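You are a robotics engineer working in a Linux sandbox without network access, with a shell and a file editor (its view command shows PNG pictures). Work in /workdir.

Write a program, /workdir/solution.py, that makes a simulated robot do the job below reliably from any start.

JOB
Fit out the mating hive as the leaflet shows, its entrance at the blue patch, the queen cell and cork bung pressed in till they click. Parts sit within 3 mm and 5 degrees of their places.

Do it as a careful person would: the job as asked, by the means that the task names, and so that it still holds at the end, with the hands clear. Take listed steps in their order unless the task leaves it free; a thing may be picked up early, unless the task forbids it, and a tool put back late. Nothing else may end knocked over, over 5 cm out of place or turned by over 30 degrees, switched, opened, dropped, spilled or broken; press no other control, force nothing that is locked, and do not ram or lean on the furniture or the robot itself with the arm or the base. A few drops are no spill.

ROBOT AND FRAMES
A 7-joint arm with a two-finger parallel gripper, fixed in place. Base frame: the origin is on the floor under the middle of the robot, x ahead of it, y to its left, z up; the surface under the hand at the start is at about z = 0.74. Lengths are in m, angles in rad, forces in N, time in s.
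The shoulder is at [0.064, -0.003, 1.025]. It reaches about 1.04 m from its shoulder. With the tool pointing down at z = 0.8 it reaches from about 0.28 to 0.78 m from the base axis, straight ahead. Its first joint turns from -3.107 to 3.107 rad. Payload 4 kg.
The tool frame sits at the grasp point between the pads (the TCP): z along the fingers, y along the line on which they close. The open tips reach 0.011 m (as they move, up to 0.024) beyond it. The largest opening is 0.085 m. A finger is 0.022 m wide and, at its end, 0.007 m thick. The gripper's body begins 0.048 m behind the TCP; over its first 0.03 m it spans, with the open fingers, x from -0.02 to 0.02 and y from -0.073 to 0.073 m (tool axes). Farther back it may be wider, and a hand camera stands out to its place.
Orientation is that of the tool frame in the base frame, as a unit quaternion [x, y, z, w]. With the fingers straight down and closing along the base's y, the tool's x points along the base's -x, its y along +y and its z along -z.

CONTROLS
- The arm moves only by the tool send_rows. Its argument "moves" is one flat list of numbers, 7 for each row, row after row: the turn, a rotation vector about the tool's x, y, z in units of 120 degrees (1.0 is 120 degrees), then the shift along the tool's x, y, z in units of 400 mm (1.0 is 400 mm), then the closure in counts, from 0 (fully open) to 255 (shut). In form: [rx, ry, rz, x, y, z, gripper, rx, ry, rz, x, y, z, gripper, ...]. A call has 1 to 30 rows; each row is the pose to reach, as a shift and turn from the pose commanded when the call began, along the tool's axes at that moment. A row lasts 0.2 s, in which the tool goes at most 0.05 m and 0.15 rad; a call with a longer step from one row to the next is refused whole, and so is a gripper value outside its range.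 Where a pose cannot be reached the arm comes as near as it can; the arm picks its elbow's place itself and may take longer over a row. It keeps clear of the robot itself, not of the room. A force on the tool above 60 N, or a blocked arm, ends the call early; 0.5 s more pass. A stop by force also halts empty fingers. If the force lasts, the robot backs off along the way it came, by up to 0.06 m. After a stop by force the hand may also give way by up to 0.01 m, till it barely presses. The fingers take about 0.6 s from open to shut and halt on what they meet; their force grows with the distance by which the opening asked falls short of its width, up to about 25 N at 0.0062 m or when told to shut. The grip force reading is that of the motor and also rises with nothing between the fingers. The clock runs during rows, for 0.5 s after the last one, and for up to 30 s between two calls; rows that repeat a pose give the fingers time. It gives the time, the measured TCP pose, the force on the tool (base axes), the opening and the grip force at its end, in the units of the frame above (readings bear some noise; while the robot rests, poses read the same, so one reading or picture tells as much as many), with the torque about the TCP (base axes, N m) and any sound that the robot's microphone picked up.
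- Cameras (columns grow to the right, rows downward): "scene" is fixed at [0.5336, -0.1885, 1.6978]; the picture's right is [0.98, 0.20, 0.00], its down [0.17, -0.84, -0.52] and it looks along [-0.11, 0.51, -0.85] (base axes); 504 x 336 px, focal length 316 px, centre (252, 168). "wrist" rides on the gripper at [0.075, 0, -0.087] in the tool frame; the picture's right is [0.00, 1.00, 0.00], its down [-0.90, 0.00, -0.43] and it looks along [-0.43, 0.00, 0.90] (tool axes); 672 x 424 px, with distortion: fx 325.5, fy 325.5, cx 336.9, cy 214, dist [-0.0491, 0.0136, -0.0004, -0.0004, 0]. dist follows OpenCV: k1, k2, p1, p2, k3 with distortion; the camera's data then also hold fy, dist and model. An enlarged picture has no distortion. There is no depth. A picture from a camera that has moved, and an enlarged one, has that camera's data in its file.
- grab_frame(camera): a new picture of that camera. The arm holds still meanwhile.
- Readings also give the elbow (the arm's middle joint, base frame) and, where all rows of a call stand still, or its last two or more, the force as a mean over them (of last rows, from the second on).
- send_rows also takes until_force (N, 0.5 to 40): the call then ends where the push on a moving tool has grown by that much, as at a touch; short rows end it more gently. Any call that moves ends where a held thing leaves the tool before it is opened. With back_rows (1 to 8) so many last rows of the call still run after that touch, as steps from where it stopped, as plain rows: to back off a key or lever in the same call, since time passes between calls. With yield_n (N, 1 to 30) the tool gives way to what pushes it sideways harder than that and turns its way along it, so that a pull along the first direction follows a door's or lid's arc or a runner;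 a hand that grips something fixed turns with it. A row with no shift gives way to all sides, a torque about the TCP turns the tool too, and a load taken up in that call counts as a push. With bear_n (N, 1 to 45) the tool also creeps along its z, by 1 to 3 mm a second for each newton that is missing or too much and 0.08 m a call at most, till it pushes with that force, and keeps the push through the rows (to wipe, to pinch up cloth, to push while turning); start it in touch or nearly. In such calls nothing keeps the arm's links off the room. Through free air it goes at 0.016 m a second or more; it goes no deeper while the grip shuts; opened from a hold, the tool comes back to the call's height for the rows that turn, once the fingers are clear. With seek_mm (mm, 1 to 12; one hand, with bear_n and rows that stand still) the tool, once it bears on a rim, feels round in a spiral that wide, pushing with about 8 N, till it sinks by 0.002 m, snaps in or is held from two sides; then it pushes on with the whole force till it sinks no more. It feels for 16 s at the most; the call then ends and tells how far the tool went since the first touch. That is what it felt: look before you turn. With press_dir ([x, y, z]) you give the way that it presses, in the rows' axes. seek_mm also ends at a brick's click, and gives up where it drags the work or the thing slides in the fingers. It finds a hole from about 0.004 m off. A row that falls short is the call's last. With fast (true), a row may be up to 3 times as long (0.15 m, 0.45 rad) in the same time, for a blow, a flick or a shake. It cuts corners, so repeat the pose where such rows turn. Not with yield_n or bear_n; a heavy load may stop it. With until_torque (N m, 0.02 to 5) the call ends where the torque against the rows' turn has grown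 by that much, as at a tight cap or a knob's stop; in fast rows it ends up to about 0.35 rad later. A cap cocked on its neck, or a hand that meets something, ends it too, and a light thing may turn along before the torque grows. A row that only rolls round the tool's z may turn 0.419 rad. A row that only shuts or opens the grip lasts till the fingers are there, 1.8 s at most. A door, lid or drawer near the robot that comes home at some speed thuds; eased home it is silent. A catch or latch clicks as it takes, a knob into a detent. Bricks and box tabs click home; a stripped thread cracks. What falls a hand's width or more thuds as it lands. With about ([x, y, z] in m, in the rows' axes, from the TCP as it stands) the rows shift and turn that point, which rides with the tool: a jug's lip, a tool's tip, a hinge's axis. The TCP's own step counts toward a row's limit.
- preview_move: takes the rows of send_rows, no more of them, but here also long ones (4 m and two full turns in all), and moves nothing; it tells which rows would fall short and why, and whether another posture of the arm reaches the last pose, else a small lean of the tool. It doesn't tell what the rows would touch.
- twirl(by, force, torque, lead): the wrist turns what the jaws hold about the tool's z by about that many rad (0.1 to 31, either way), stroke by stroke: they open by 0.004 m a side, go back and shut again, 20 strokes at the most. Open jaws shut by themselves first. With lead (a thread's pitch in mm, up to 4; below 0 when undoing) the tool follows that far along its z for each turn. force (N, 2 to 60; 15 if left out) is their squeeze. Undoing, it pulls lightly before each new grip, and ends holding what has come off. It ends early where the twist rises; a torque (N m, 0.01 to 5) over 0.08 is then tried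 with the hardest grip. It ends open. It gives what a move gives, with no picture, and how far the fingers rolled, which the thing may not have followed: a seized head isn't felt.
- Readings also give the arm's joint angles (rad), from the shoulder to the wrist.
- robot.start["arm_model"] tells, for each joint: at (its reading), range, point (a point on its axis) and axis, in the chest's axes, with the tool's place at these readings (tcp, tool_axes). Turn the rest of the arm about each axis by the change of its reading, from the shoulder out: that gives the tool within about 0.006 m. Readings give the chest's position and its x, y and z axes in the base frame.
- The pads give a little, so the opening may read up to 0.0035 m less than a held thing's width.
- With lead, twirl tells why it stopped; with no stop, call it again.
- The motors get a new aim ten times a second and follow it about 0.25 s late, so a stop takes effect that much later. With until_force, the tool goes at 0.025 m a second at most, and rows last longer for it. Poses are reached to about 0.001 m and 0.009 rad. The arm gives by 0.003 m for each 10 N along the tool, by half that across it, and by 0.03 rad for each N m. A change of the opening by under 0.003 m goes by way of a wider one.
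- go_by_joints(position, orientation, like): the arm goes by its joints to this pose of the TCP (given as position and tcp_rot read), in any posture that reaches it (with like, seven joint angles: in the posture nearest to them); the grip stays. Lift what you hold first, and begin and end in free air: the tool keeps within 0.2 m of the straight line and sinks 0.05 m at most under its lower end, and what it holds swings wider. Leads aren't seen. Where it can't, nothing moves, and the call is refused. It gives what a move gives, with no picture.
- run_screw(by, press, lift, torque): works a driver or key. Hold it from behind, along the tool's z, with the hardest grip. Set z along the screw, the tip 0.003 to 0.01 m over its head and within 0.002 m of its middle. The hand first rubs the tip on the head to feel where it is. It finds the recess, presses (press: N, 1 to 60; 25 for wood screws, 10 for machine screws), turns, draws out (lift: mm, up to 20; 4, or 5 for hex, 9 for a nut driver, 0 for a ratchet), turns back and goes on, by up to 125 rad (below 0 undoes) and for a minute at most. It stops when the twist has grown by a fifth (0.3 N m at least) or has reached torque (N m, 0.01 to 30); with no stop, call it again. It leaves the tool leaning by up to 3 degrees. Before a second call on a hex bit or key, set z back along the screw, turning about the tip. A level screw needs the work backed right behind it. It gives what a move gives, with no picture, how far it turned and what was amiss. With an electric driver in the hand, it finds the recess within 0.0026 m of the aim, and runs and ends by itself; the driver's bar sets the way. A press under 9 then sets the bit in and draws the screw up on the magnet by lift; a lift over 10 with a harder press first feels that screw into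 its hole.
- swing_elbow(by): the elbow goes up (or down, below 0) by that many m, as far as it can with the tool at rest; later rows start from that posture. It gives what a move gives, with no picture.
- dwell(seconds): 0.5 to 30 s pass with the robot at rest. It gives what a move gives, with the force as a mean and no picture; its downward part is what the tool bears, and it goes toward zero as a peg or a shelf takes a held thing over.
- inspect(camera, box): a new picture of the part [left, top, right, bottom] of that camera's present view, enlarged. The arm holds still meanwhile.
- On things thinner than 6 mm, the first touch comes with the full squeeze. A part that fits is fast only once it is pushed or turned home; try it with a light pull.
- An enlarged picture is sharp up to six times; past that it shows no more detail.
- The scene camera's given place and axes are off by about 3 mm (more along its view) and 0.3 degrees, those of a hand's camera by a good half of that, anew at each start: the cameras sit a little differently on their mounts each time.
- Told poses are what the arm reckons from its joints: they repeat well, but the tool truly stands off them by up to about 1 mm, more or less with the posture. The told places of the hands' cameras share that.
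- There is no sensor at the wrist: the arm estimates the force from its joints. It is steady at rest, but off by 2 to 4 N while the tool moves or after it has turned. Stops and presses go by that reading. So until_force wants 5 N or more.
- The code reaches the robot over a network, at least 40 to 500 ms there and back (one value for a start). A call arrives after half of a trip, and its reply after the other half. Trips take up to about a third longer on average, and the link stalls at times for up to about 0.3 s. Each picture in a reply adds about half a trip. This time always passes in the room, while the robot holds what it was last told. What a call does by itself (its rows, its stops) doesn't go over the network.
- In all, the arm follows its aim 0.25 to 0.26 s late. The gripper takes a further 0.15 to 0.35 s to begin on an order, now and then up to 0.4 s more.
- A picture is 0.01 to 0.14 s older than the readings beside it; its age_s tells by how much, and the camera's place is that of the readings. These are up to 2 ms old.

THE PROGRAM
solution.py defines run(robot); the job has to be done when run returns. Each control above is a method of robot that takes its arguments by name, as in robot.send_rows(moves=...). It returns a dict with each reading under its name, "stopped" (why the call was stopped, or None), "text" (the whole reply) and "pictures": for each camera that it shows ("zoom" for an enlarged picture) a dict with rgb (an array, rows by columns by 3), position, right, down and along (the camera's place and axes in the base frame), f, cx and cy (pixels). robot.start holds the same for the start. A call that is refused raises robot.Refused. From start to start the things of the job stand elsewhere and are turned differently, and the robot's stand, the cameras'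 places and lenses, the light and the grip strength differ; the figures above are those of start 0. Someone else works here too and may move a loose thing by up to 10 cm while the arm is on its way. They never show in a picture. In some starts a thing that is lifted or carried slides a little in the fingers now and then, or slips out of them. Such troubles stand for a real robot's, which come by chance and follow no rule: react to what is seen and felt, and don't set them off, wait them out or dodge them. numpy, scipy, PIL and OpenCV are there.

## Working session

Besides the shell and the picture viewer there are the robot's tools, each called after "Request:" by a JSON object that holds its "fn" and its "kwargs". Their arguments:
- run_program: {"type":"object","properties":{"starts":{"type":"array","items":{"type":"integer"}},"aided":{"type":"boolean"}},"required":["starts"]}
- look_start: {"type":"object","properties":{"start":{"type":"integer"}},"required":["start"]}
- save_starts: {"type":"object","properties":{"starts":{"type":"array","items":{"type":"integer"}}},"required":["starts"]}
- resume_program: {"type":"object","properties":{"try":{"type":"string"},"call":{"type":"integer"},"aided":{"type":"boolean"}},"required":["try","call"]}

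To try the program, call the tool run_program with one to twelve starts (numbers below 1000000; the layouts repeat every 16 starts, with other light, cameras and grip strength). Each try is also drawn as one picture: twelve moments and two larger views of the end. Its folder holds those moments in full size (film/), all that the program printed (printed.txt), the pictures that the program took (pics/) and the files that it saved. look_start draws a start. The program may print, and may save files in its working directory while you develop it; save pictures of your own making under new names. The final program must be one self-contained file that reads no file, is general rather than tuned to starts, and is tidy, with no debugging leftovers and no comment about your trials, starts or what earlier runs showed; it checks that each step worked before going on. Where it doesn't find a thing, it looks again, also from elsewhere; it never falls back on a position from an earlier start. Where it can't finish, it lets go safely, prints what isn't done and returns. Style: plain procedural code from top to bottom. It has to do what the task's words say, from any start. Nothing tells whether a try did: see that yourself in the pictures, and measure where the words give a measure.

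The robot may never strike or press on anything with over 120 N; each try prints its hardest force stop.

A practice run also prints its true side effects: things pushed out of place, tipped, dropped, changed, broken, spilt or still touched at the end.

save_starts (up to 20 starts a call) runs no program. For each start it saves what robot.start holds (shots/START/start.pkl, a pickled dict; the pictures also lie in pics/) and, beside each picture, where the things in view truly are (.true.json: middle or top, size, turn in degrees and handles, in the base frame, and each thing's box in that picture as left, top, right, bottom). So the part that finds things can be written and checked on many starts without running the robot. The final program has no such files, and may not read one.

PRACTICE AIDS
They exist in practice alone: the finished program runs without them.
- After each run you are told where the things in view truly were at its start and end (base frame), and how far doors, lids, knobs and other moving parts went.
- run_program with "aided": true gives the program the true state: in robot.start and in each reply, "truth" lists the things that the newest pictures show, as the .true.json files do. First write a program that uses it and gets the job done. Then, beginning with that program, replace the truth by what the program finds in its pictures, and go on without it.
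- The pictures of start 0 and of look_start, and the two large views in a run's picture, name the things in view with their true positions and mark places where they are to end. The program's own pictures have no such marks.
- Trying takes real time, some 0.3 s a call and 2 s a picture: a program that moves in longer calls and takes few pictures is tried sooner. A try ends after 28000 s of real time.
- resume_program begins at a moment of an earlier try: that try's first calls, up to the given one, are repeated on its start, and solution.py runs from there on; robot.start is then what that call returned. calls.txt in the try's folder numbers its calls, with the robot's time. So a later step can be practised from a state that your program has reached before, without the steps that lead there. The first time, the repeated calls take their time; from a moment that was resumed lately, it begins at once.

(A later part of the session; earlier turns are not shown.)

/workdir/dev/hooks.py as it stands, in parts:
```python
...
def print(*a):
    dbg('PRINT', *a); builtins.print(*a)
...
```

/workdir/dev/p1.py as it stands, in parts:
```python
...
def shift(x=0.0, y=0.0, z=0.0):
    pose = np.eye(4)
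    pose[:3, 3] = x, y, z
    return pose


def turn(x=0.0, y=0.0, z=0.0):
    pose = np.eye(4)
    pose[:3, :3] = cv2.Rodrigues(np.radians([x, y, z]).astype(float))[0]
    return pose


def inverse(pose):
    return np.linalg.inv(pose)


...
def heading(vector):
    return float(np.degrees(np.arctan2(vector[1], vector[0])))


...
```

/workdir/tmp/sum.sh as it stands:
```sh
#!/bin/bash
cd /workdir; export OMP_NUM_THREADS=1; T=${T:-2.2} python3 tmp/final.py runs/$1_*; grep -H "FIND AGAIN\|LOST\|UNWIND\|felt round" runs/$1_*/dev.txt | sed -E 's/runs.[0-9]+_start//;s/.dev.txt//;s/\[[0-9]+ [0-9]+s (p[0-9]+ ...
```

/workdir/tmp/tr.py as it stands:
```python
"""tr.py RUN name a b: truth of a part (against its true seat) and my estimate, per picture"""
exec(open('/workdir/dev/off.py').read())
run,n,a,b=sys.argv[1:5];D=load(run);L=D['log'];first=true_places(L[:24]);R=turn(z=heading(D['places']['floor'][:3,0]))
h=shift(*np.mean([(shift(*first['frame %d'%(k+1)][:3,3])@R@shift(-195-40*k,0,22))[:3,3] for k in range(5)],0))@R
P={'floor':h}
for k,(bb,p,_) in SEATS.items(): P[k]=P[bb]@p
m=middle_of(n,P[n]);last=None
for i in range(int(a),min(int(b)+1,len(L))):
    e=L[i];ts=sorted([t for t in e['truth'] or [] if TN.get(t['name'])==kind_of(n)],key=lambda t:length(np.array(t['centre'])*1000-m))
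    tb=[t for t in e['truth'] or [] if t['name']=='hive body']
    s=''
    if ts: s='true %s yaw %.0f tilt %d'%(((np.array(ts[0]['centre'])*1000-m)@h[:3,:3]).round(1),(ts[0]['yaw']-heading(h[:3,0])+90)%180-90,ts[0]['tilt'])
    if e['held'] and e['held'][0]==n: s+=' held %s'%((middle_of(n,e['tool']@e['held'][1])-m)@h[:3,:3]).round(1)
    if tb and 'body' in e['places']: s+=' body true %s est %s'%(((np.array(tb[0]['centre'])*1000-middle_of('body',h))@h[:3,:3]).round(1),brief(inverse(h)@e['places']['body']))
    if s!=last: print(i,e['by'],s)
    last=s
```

View /workdir/tmp/a.png

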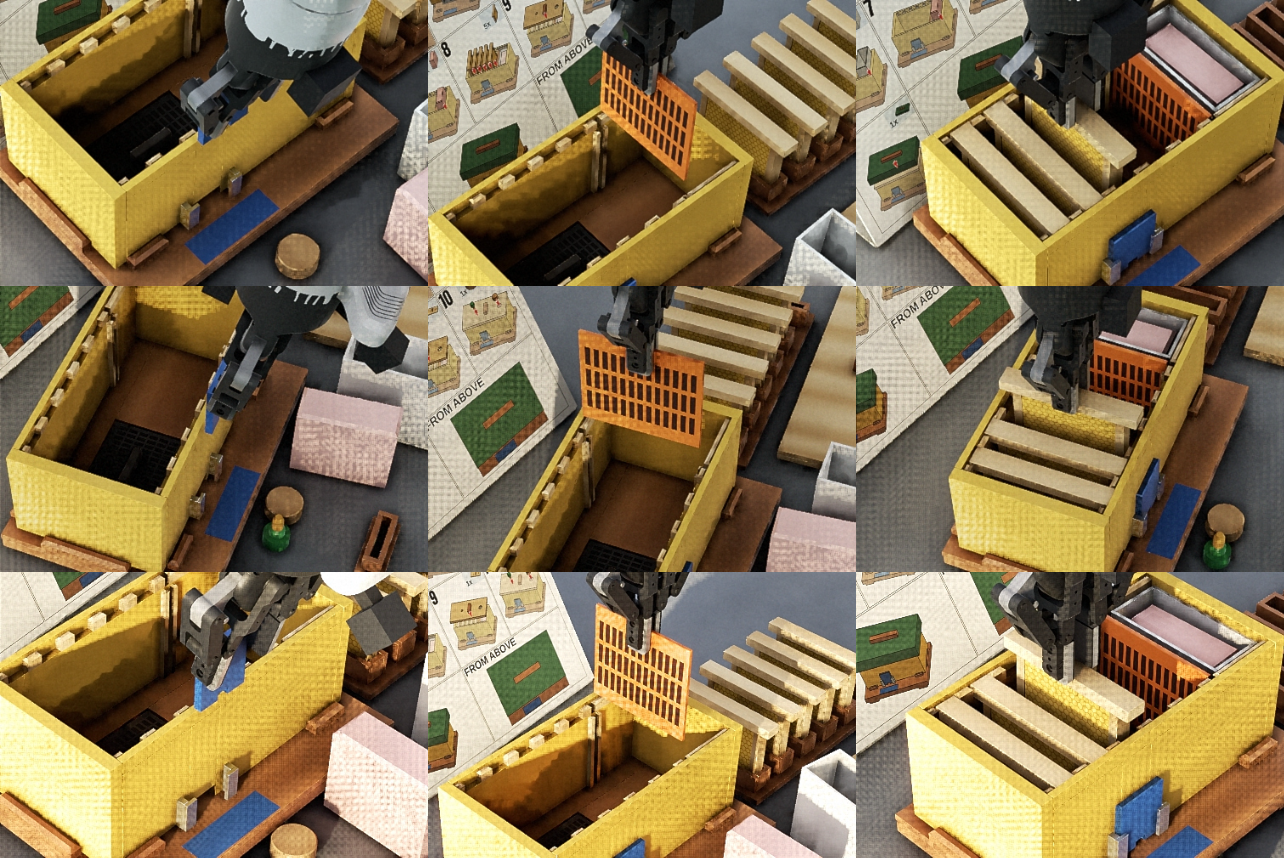

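```bash
cd /workdir; python3 -c "
import cv2,numpy as np
a=cv2.imread('start0/pics/000_scene.png');print(a.shape);f=cv2.imread('runs/027_start132/film.png');print(f.shape)
cv2.imwrite('tmp/a.png',cv2.resize(a,None,fx=1100/a.shape[1],fy=1100/a.shape[1],interpolation=cv2.INTER_CUBIC))"; ls runs/027_start132 runs/027_start132/film | head -30; ls shots/* | head -5; cat $(ls shots/*/pics/*scene*.true.json | head -1) | head -c 900
python3 - <<'E'
for f in ('tmp/final.py','tmp/tr.py'):
    s=open(f).read()
    ind='    ' if 'final' in f else ''
    a=s.index(ind+"P={'floor':h}")
    s=s[:a]+ind+"W=turn(z=round(heading(h[:3,0])/45)*45+90);q=(inverse(W)@h)[:3,3];h=W@shift(round((q[0]-5)/25)*25+5,round((q[1]-30)/25)*25+30,770)@turn(z=-90)\n"+s[a:]
    open(f,'w').write(s)
E
export OMP_NUM_THREADS=1; A=body T=2.5 python3 tmp/final.py runs/027_*
```

```text
(336, 504, 3)
(1000, 1280, 3)
runs/027_start132:
calls.txt
dev.txt
film
film.png
log.pkl
pics
printed.txt
solution.py

runs/027_start132/film:
00_0s.png
01_46s.png
02_93s.png
03_175s.png
04_269s.png
05_390s.png
06_490s.png
07_591s.png
08_707s.png
09_846s.png
10_950s.png
11_1058s.png
shots/0:
pics
start.pkl

shots/1:
{"time_s": 0.0, "things": [{"name": "hive body", "centre": [0.164, 0.793, 0.79], "size": [0.26, 0.146, 0.1], "yaw": 131.0, "tilt": 0, "foot_top_z": [0.74, 0.84], "box": [211, 38, 243, 105]}, {"name": "floor grille", "centre": [0.201, 0.41, 0.748], "size": [0.1, 0.07, 0.017], "yaw": -50.0, "tilt": 0, "foot_top_z": [0.74, 0.757], "box": [184, 139, 212, 166]}, {"name": "feeder tub", "centre": [0.41, 0.248, 0.786], "size": [0.05, 0.106, 0.092], "yaw": -43.0, "tilt": 0, "foot_top_z": [0.74, 0.832], "box": [224, 176, 261, 216]}, {"name": "comb frame", "centre": [0.58, 0.346, 0.788], "size": [0.018, 0.122, 0.08], "yaw": -45.0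, "tilt": 0, "foot_top_z": [0.748, 0.828], "box": [284, 163, 318, 191]}, {"name": "fondant block", "centre": [0.341, 0.273, 0.78], "size": [0.036, 0.09, 0.08], "yaw": -47.0, "tilt": 0, "foot_top_z": [0.74, 0.82], "box": [209, 171, 239, 201]}, {"name": "comb frame", "centre"/027_start128: floor est [-1.1 -0.4] body[-0.4 -0.2  0. ]
/027_start129: floor est [-0.5 -0.6] body[-0.2 -0.9  0. ]
/027_start130: floor est [-1.2 -1.4] body[-1. -1.  0.]
/027_start131: floor est [-0.7 -1. ] body[-0.4 -0.2  0. ]
/027_start132: floor est [ 1.3 -1.1] body[ 0.5 -0.2  0. ]
/027_start133: floor est [-0.7 -0.4] body[-1.  1.  0.]
/027_start134: floor est [-0.8  0.2] body[-0.6  0.5  0. ]
/027_start136: floor est [-0.7  0.2] body[-1.  0.  0.] fondant[-2.3  1.   1. ] y2 t0
/027_start137: floor est [-1.1  0.3] body[-0.7  0.5  0. ]
/027_start139: floor est [ 0.3 -1.5] body[ 0.3 -0.4  0. ]
/027_start141: floor est [-0.8 -0. ] body[-0.7  0.5  0. ]
/027_start143: floor est [-0.9 -0.3] body[-0.4  0.3  0. ]
```

View /workdir/tmp/a.png

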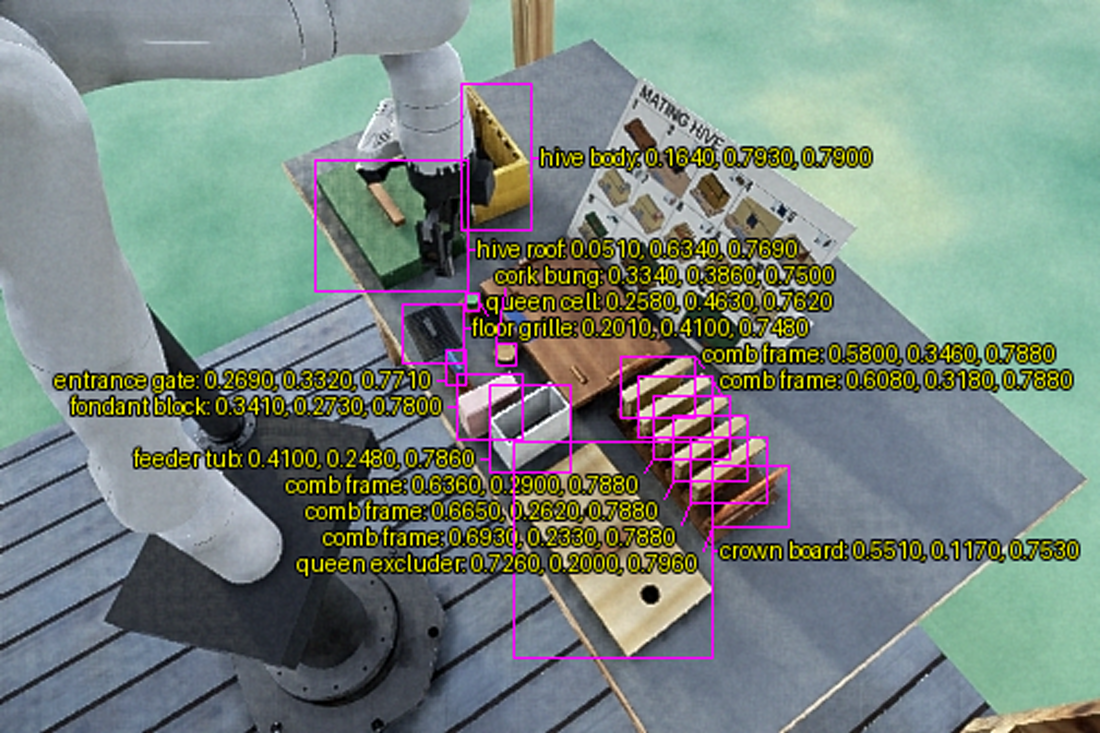

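```bash
cd /workdir; cat dev/final.sh; cat dev/mk.sh; wc -l dev/p*.py
```

```text
#!/bin/bash
# tidy build without hooks
cd /workdir; cat dev/p[0-9].py | grep -v '^\s*dbg(' | python3 -c "import sys;print(sys.stdin.read().rstrip())" > solution.py; python3 -m py_compile solution.py && wc -l solution.py; grep -n 'brief\|dbg' solution.py
#!/bin/bash
cd /workdir; cat dev/p[0-9].py "$@" dev/hooks.py > solution.py; python3 -c "import solution"
  398 dev/p1.py
  208 dev/p2.py
  227 dev/p3.py
  476 dev/p4.py
  220 dev/p5.py
  339 dev/p6.py
 1868 total
```

```bash
cd /workdir; cat dev/p6.py
```

```text
# ---------------------------------------------------------------- taking and putting

def above(pose, height):
    """The pose lifted by a height, or by as much of it as the arm reaches."""
    while height > 0 and posture(shift(z=height) @ pose) is None:
        height -= 5
    return shift(z=max(height, 0)) @ pose


def home_in(goal, heights, way=UP, point=(0, 0, 0)):
    """Near a pose in steps, and learn on the way how far the arm keeps a point of the tool off its aim there."""
    for height in heights:
        lag = apply(state["aim"], point) - apply(state["tool"], point)
        state["lag"] = 0.6 * state["lag"] + 0.4 * lag.clip(-1.2, 1.2)
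        stopped = move(shift(*(state["lag"] + height * way)) @ goal, stride=12.0, rest=1, until_force=10)
        if stopped:
            return stopped
    return None


def feel_round():
    """Bear lightly on a rim and feel round till the held part sinks in.  Gives how far it sank."""
    top = state["tool"][2, 3]
    send([state["aim"]] * 2, bear_n=8, seek_mm=3, press_dir=(-state["aim"][2, :3]).tolist())
    state["aim"] = state["tool"]
    return top - state["tool"][2, 3]


def holding(plan):
    return abs(state["opening"] - plan["width"]) < min(3.5, plan["width"] / 2)


def all_in_place():
    """Tell whether the loose parts near the hand are where they were, and find those again that are not."""
    view, places, calm = snap(), state["places"], True
    for name, pose in [item for item in places.items() if item[0] in SEATS and item[0] not in (*RACK, "gate", *state["done"])]:
        near = length(apply(pose, skin_of(name))[:, :2] - view["tool"][:2, 3]).min() < 170
        if near and colour_share(name, pose, [view])[1] > 0.5:
            score, seen = relocate(name, pose, view, 120)
            dbg('  wide', name, round(score, 2), round(length(middle_of(name, seen) - middle_of(name, pose)), 1))
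            if score < 0.3 or length(middle_of(name, seen) - middle_of(name, pose)) > 6:
                calm &= find_again(name, [pose]) and length(middle_of(name, places[name]) - middle_of(name, pose)) < 4
    return calm


def take(plan):
    """Pick a part up, and tell whether the fingers hold it."""
    name, pose = plan["name"], plan["source"]
    goal = pose @ plan["pose"]
    skin, way = apply(goal, hand_model(plan["opening"])["skin"]), way_out(name, goal)
    over = min((corners_of(name, pose) @ way).max() - (skin @ way).min(), 45)
    hover = shift(*((over + 14) * way)) @ goal
    if not (travel(above(hover, max(46, TABLE + 116 - over - skin[:, 2].min())), 85 if way[2] > 0.7 else plan["opening"])):
        state["failures"].append(goal)
        return False
    if not all_in_place():
        return False
    grip(plan["opening"])
    if not travel(hover):
        state["failures"].append(goal)
        return False
    score, seen = relocate(name, pose, snap(corners_of(name, pose), 20), 60)
    dbg(' seen', name, brief(inverse(pose) @ seen), round(score, 2), 'joints', np.degrees(state["joints"]).round())
    if score < SURE or length(middle_of(name, seen) - middle_of(name, pose)) > 5:
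        move(above(hover, 85))
        if find_again(name, [pose]) and length(middle_of(name, state["places"][name]) - middle_of(name, pose)) < 4:
            state["failures"].append(goal)
        return False
    state["places"][name], goal = seen, seen @ plan["pose"]
    stopped = home_in(goal, [over + 8, over + 4], way) or feel(shift(*state["lag"]) @ goal)
    dbg(' down', stopped, brief(inverse(goal) @ state["tool"]), state["force"])
    if not stopped or pose_gap(goal, state["tool"]) < 3:
        grip(plan["width"] - 3.5 if name == "cell" and plan["width"] > 30 else 0)
        dbg(' shut', state["opening"], state["reply"]["grip_force"], brief(inverse(goal) @ state["tool"]), state["force"])
        if holding(plan):
            state["held"] = (name, inverse(plan["pose"]))
            del state["places"][name]
            stopped = feel(shift(*(35 * (seen[:3, 2] if seen[2, 2] > 0.99 else UP))) @ state["aim"], force=25, stride=5)
            dbg(' lifted', stopped, state["opening"], state["force"])
            return True
        grip(plan["opening"])
    state["failures"].append(goal)
    move(shift(*((over + 30) * way)) @ goal)
    return False


def look_in_hand(view):
    """Measure how the part lies in the fingers; it may have slid down or swung there."""
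    name, in_hand = state["held"]
    pose, tool = view["tool"] @ in_hand, view["tool"]
    pivot, found = upright(tool @ shift(z=15)), []
    slides = [shift(z=-down) for down in (0, 3, 6, 9, 13)]
    swings = [shift(z=-down) @ slip for down in (1, 6) for k in range(-18, 19, 6) for slip in (turn(y=k), shift(k))]
    for slips, spread, doubt in ((slides, (0.8, 0.3, 1.5, 1, 1.2, 0.5), 0.0), (swings, (2, 0.3, 3, 1, 3, 0.5), 0.12)):
        if not found or best_first(found)[0][0] < 0.62:
            for slip in slips:
                seen, score, _ = fit(name, pivot @ slip @ inverse(pivot) @ pose, [view], spread, pivot)
                score *= min(1.0, colours_on(name, seen, view)[1] / 0.25)
                found.append((score - doubt - 0.003 * pose_gap(pose, seen), seen))
    score, seen = best_first(found)[0]
    dbg(' in hand', name, brief(inverse(pose) @ seen), round(score, 2), len(found))
    if score > 0.8 * SURE and colours_on(name, pose, view)[1] > 0.2:
        state["held"] = (name, inverse(tool) @ seen)
    return score


def look_at_work(name):
    """Measure the held part and its seat in one picture."""
    base = SEATS[name][0]
    view = snap(np.concatenate([corners_of(name, state["tool"] @ state["held"][1]), corners_of(name, seat_of(name))]), 25)
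    look_in_hand(view)
    view["screens"].append((model_of(name), view["tool"] @ state["held"][1], 1.0))
    pose, support, _ = fit(base, state["places"][base], [view], (1, 1, 0.3, 0.05, 0.05, 0.3))
    dbg(' base', base, brief(inverse(state["places"][base]) @ pose), round(support, 2), 'joints', np.degrees(state["joints"]).round())
    if support > SURE and name not in ("crown", "roof"):
        change = pose @ inverse(state["places"][base])
        for part in ("crown",) if base == "crown" else ("floor", *state["done"]):
            state["places"][part] = change @ state["places"][part]


def let_go(plan):
    """Open the fingers a little, note where the part is left, and draw the hand away."""
    name, in_hand = state["held"]
    move(shift(z=state["tool"][2, 3] - state["aim"][2, 3]) @ state["aim"])
    state["held"], state["places"][name] = None, state["tool"] @ in_hand
    grip(plan["width"] + (10 if hand_room(state["tool"], plan["width"] + 10, name) > 2 else 4))
    feel(shift(*(28 * way_out(name, state["aim"]))) @ state["aim"], force=12, stride=5)
    move(above(state["aim"], 35))


def insert(plan):
    """Carry the held part to its seat and ease it in.  Tells whether it went in, and leaves the fingers shut."""
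    name, entry = plan["name"], SEATS[plan["name"]][2]
    way_round, hangs = inverse(seat_of(name)) @ plan["target"], kind_of(name) == "frame"

    def tool_at(x=0.0, y=0.0, z=0.0):
        return seat_of(name) @ shift(x, y, z) @ way_round @ inverse(state["held"][1])

    def is_in(height):
        slack = 8.0 if name in ("gate", "excluder", "tub", "fondant") else 4.5 if hangs else 2.5
        return state["tool"][2, 3] < tool_at(z=height + slack)[2, 3] or name in ROUND and state["clicked"]

    def lower(x, y, height):
        for z, stride in ((max(entry - 8, height), 1.5), (height + 3, 4.0), (height or -12, 1.0)):
            if tool_at(z=z)[2, 3] < state["aim"][2, 3] and feel(shift(*state["lag"]) @ tool_at(x, y, z), stride=stride):
                return True
        return False

    aside = 2.5 if name in RACK else 1.2
    for attempt, (x, y) in enumerate(((0, 0), (0, 0), (0, aside), (0, -aside), (1.2, 0), (-1.2, 0))):
        for off_wall, height in ((-8, 115), (-8, entry + 14)) if name == "gate" else ((0, entry + 18),):
            if not (holding(plan) and travel(tool_at(0, off_wall, height))):
                return False
            look_at_work(name)
        height = putting_cost(name, tool_at(), plan["width"])[1].get("height", plan["height"])
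        leading = apply(inverse(tool_at()) @ seat_of(name), (0, 0, 70 if hangs else 0))
        state["clicked"] = False
        stopped = (not holding(plan) or home_in(tool_at(x, y), entry + np.array([10, 7, 4.5, 2.5]), point=leading)
                   or lower(x, y, height))
        dbg(' inserted', str(stopped)[:50], height, brief(inverse(tool_at()) @ state["tool"]), state["force"], state["clicked"])
        if not holding(plan):
            return False
        if not is_in(height) or hangs and stopped:
            look_in_hand(snap(corners_of(name, state["tool"] @ state["held"][1]), 25))
        if not is_in(height) and (not hangs or attempt > 3):
            if feel_round() > 20:
                lower(0, 0, height)
            dbg(' felt round', brief(inverse(tool_at()) @ state["tool"]), state["force"], state["clicked"])
        if is_in(height) and not (hangs and stopped and height > 6 and attempt < 4):
            return holding(plan)
        feel(shift(z=tool_at(z=entry + 14)[2, 3] - state["aim"][2, 3]) @ state["aim"], force=25)
    return False


def set_down(plan):
    """Carry the held part to its patch of the table and lower it till it rests there."""
    name = plan["name"]
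    if not (holding(plan) and travel(shift(z=20) @ plan["target"] @ inverse(state["held"][1]))):
        return False
    look_in_hand(snap(corners_of(name, state["tool"] @ state["held"][1]), 25))
    goal = plan["target"] @ inverse(state["held"][1])
    if not feel(shift(z=4) @ goal):
        feel(shift(z=-4) @ goal, force=6, stride=1)
    dbg(' set down', brief(inverse(goal) @ state["tool"]), state["force"])
    return holding(plan)


def fondant_in_tub(view):
    """The fondant's pose in the tub, with a score; there only its top shows, brighter than all round it."""
    rims = [rim_of(15.2 + more, 42.2 + more, 80) for more in (-0.7, 0.7)]
    poses = [seat_of("fondant") @ shift(x, y) @ turn(z=yaw)
             for x in np.arange(-7.2, 7.3, 0.4) for y in np.arange(-8, 8.1, 0.4) for yaw in np.arange(-6.4, 6.5, 0.8)]
    inner, outer = (np.log(10 + sample(view["rgb"], project(view, np.array([apply(pose, rim) for pose in poses]))[0]).mean(2))
                    for rim in rims)
    scores = np.tanh((inner - outer) / 0.25).mean(1)
    return scores.max() - 0.15, poses[scores.argmax()]


def seen_in_seat(name):
    """The pose in which pictures show a part in or near its seat, from a second side if need be; or None."""
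    seat, base = seat_of(name), "floor" if name in ("crown", "roof") else SEATS[name][0]
    middle, front = middle_of(name, seat), -state["places"]["floor"][:3, 1]
    spread = np.array([1, 1, 1, 0.5, 0.1 if kind_of(name) == "frame" else 0.5, 0.5])
    grip(85)
    near = name != "gate" and length(apply(inverse(state["tool"]), middle) - (0, 0, 110)) < 110
    for direction in (None if near else UP + 0.4 * front * (name == "gate"), UP + 0.6 * front):
        if direction is None or look_over(middle, 230 + model_of(name)["size"] / 3, direction):
            toward_feeder = np.sign(state["aim"][:3, 1] @ state["places"]["floor"][:3, 0])
            views = side_by_side(corners_of(name, seat), [(0, 0), (60 * toward_feeder, 0)][:1 if name in LOOSE else 2])
            pose, support, _ = fit(base, state["places"][base], views, (1.5, 1.5, 1, 0.05, 0.05, 0.3))
            dbg('  steady', base, brief(inverse(state["places"][base]) @ pose), round(support, 2), len(views))
            for view in views if support > SURE else ():
                view["camera"] = state["places"][base] @ inverse(pose) @ view["camera"]
            if name == "fondant":
                score, pose = fondant_in_tub(views[0])
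            else:
                score, pose = best_first((support - doubt, pose) for slack, doubt in ((1.2, 0), (5, 0.1))
                                         for pose, support, _ in [fit(name, seat, views, slack * spread)])[0]
            dbg('SEATED', name, brief(inverse(seat) @ pose), [round(float(score), 2)], colour_share(name, pose, views))
            if score > 0.8 * SURE and (off_seat(name, pose) < 3 or name in LOOSE and abs(pose[2, 3] - seat[2, 3]) < 3):
                return pose
    return None


def off_seat(name, pose):
    """How far a part is from its seat; 5 degrees count as 3.5 mm."""
    seat = seat_of(name)
    return max(length(middle_of(name, pose) - middle_of(name, seat)),
               0.7 * min(length(rotation_of(inverse(seat @ spin) @ pose)) for spin in spins_of(name)))


def tips_over(name, pose, height, opening):
    """Bring the finger tips over a part's middle.  Gives the tool's pose with the tips at a height on it, or None."""
    tool = min((pose @ spin @ shift(z=height + tip_reach(opening)) @ DOWN for spin in spins_of(name)),
               key=lambda tool: strain(tool, 30))
    return tool if travel(shift(z=30) @ tool, opening) and not home_in(tool, (24, 20)) else None


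def centre_tub():
    """Spread the fingers in the tub, and sweep them to where its long walls belong."""
    seat = seat_of("tub")
    tool = tips_over("tub", seat, 85, 76)
    if tool is not None and not feel(shift(*state["lag"]) @ tool):
        for opening in (76, 85):
            grip(opening)
            for x in (-11, 10.5, 0):
                feel(shift(*(state["lag"] + x * seat[:3, 0])) @ tool, force=12, stride=3)
    move(above(state["aim"], 80))


def bear_on(name, pose, force):
    """Press on a part's top with the shut fingers, and draw it along to the middle of its seat."""
    tool = tips_over(name, pose, model_of(name)["high"][2], 0)
    if tool is not None and (feel(shift(z=3) @ tool) or feel(shift(z=-8) @ tool, force=6, stride=1)):
        way = (seat_of(name) - pose)[:2, 3] * (name in LOOSE)
        send([shift(*(share * way)) @ state["aim"] for share in np.linspace(-1, 1.1, 14).clip(0)], bear_n=force)
        state["aim"] = state["tool"]
    move(above(state["aim"], 80))


def settle(name):
    """Tell whether a part sits in its seat.  Loose fits are eased to its middle, and plugs pressed till they click."""
    state["places"][name] = seat_of(name)
    for attempt in range(5):
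        tub = seen_in_seat("tub") if name == "fondant" else None
        pose = seen_in_seat(name)
        if pose is None:
            return False
        state["places"][name], tub = blend(seat_of(name), pose, 0.5), pose if name == "tub" else tub
        if attempt < 4 and tub is not None and off_seat("tub", tub) > 1.4 + 0.3 * attempt:
            centre_tub()
        elif attempt < 4 and name == "fondant" and off_seat(name, pose) > 1.4 + 0.2 * attempt:
            bear_on(name, pose, 20)
        elif attempt < 2 and name in ROUND and not state["clicked"]:
            bear_on(name, pose, 20 + 15 * attempt)
        else:
            return off_seat(name, pose) < 3 or name in LOOSE


def install(name):
    """Get a part into its seat, and tell whether it sits there."""
    places = state["places"]
    state["failures"] = []
    find_leaflet()
    for _ in range(14):
        if name not in places and not find_again(name, [seat_of(name)]):
            return False
        if off_seat(name, places[name]) < (10 if name in LOOSE else 3.5):
            pose = places[name]
            if settle(name):
                return True
            places[name] = pose
        plan = plan_for(name)
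        dbg('PLAN', name, plan and {k: (brief(v) if np.ndim(v) else v) for k, v in plan.items()})
        if plan is None:
            return False
        if not take(plan):
            continue
        part, state["clicked"] = plan["name"], False
        arrived = insert(plan) if plan.get("seated") else set_down(plan)
        if not arrived and holding(plan):
            state["failures"].append(plan["target"] @ plan["pose"])
            if not set_down(dict(plan, target=plan["source"])) and holding(plan):
                feel(shift(z=-200) @ state["aim"])
        pose = state["tool"] @ state["held"][1]
        if holding(plan):
            let_go(plan)
        else:
            dbg('LOST', part, brief(pose), 'hive', brief(inverse(places["floor"]) @ pose), 'from', brief(inverse(plan["source"]) @ pose))
            state["held"] = None
            move(above(state["aim"], 60))
        if plan.get("seated") and (arrived or name == "fondant") and settle(name):
            return True
        state["set aside"] += [part] if arrived and part != name else []
        if not find_again(part, [pose, plan["source"], plan["target"]]):
            return False
    return False


def run(robot):
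    state.clear()
    state.update({"robot": robot, "held": None, "mount": MOUNT, "lag": np.zeros(3), "clicked": False, "done": [], "set aside": [],
                  "places": {"robot": shift(*SHOULDER[:2], TABLE)}, "table": np.zeros((1, 3)), "gains": np.ones(3)})
    take_readings(robot.start)
    state.update(aim=state["tool"], closure=255 * max(0.0, 1 - state["opening"] / 85),
                 lens=view_of(robot.start["pictures"]["wrist"]))
    move(shift(z=max(0, 1100 - state["aim"][2, 3])) @ state["aim"], 45)
    go_by_joints(from_polar((polar(state["aim"])[0], 430, 1130, 0, 0, 0)))
    if find_floor():
        survey()
        for name in SEATS:
            if name == "crown":
                settle("fondant")
            if not install(name):
                break
            state["done"].append(name)
    move(above(state["aim"], 80))
    missing = [name for name in SEATS if name not in state["done"]]
    print("Not fitted: " + ", ".join(missing) if missing else "The hive is fitted out.")
```

```bash
cd /workdir; dev/final.sh; cp solution.py bak/final_a.py
```

```text
1844 solution.py
```

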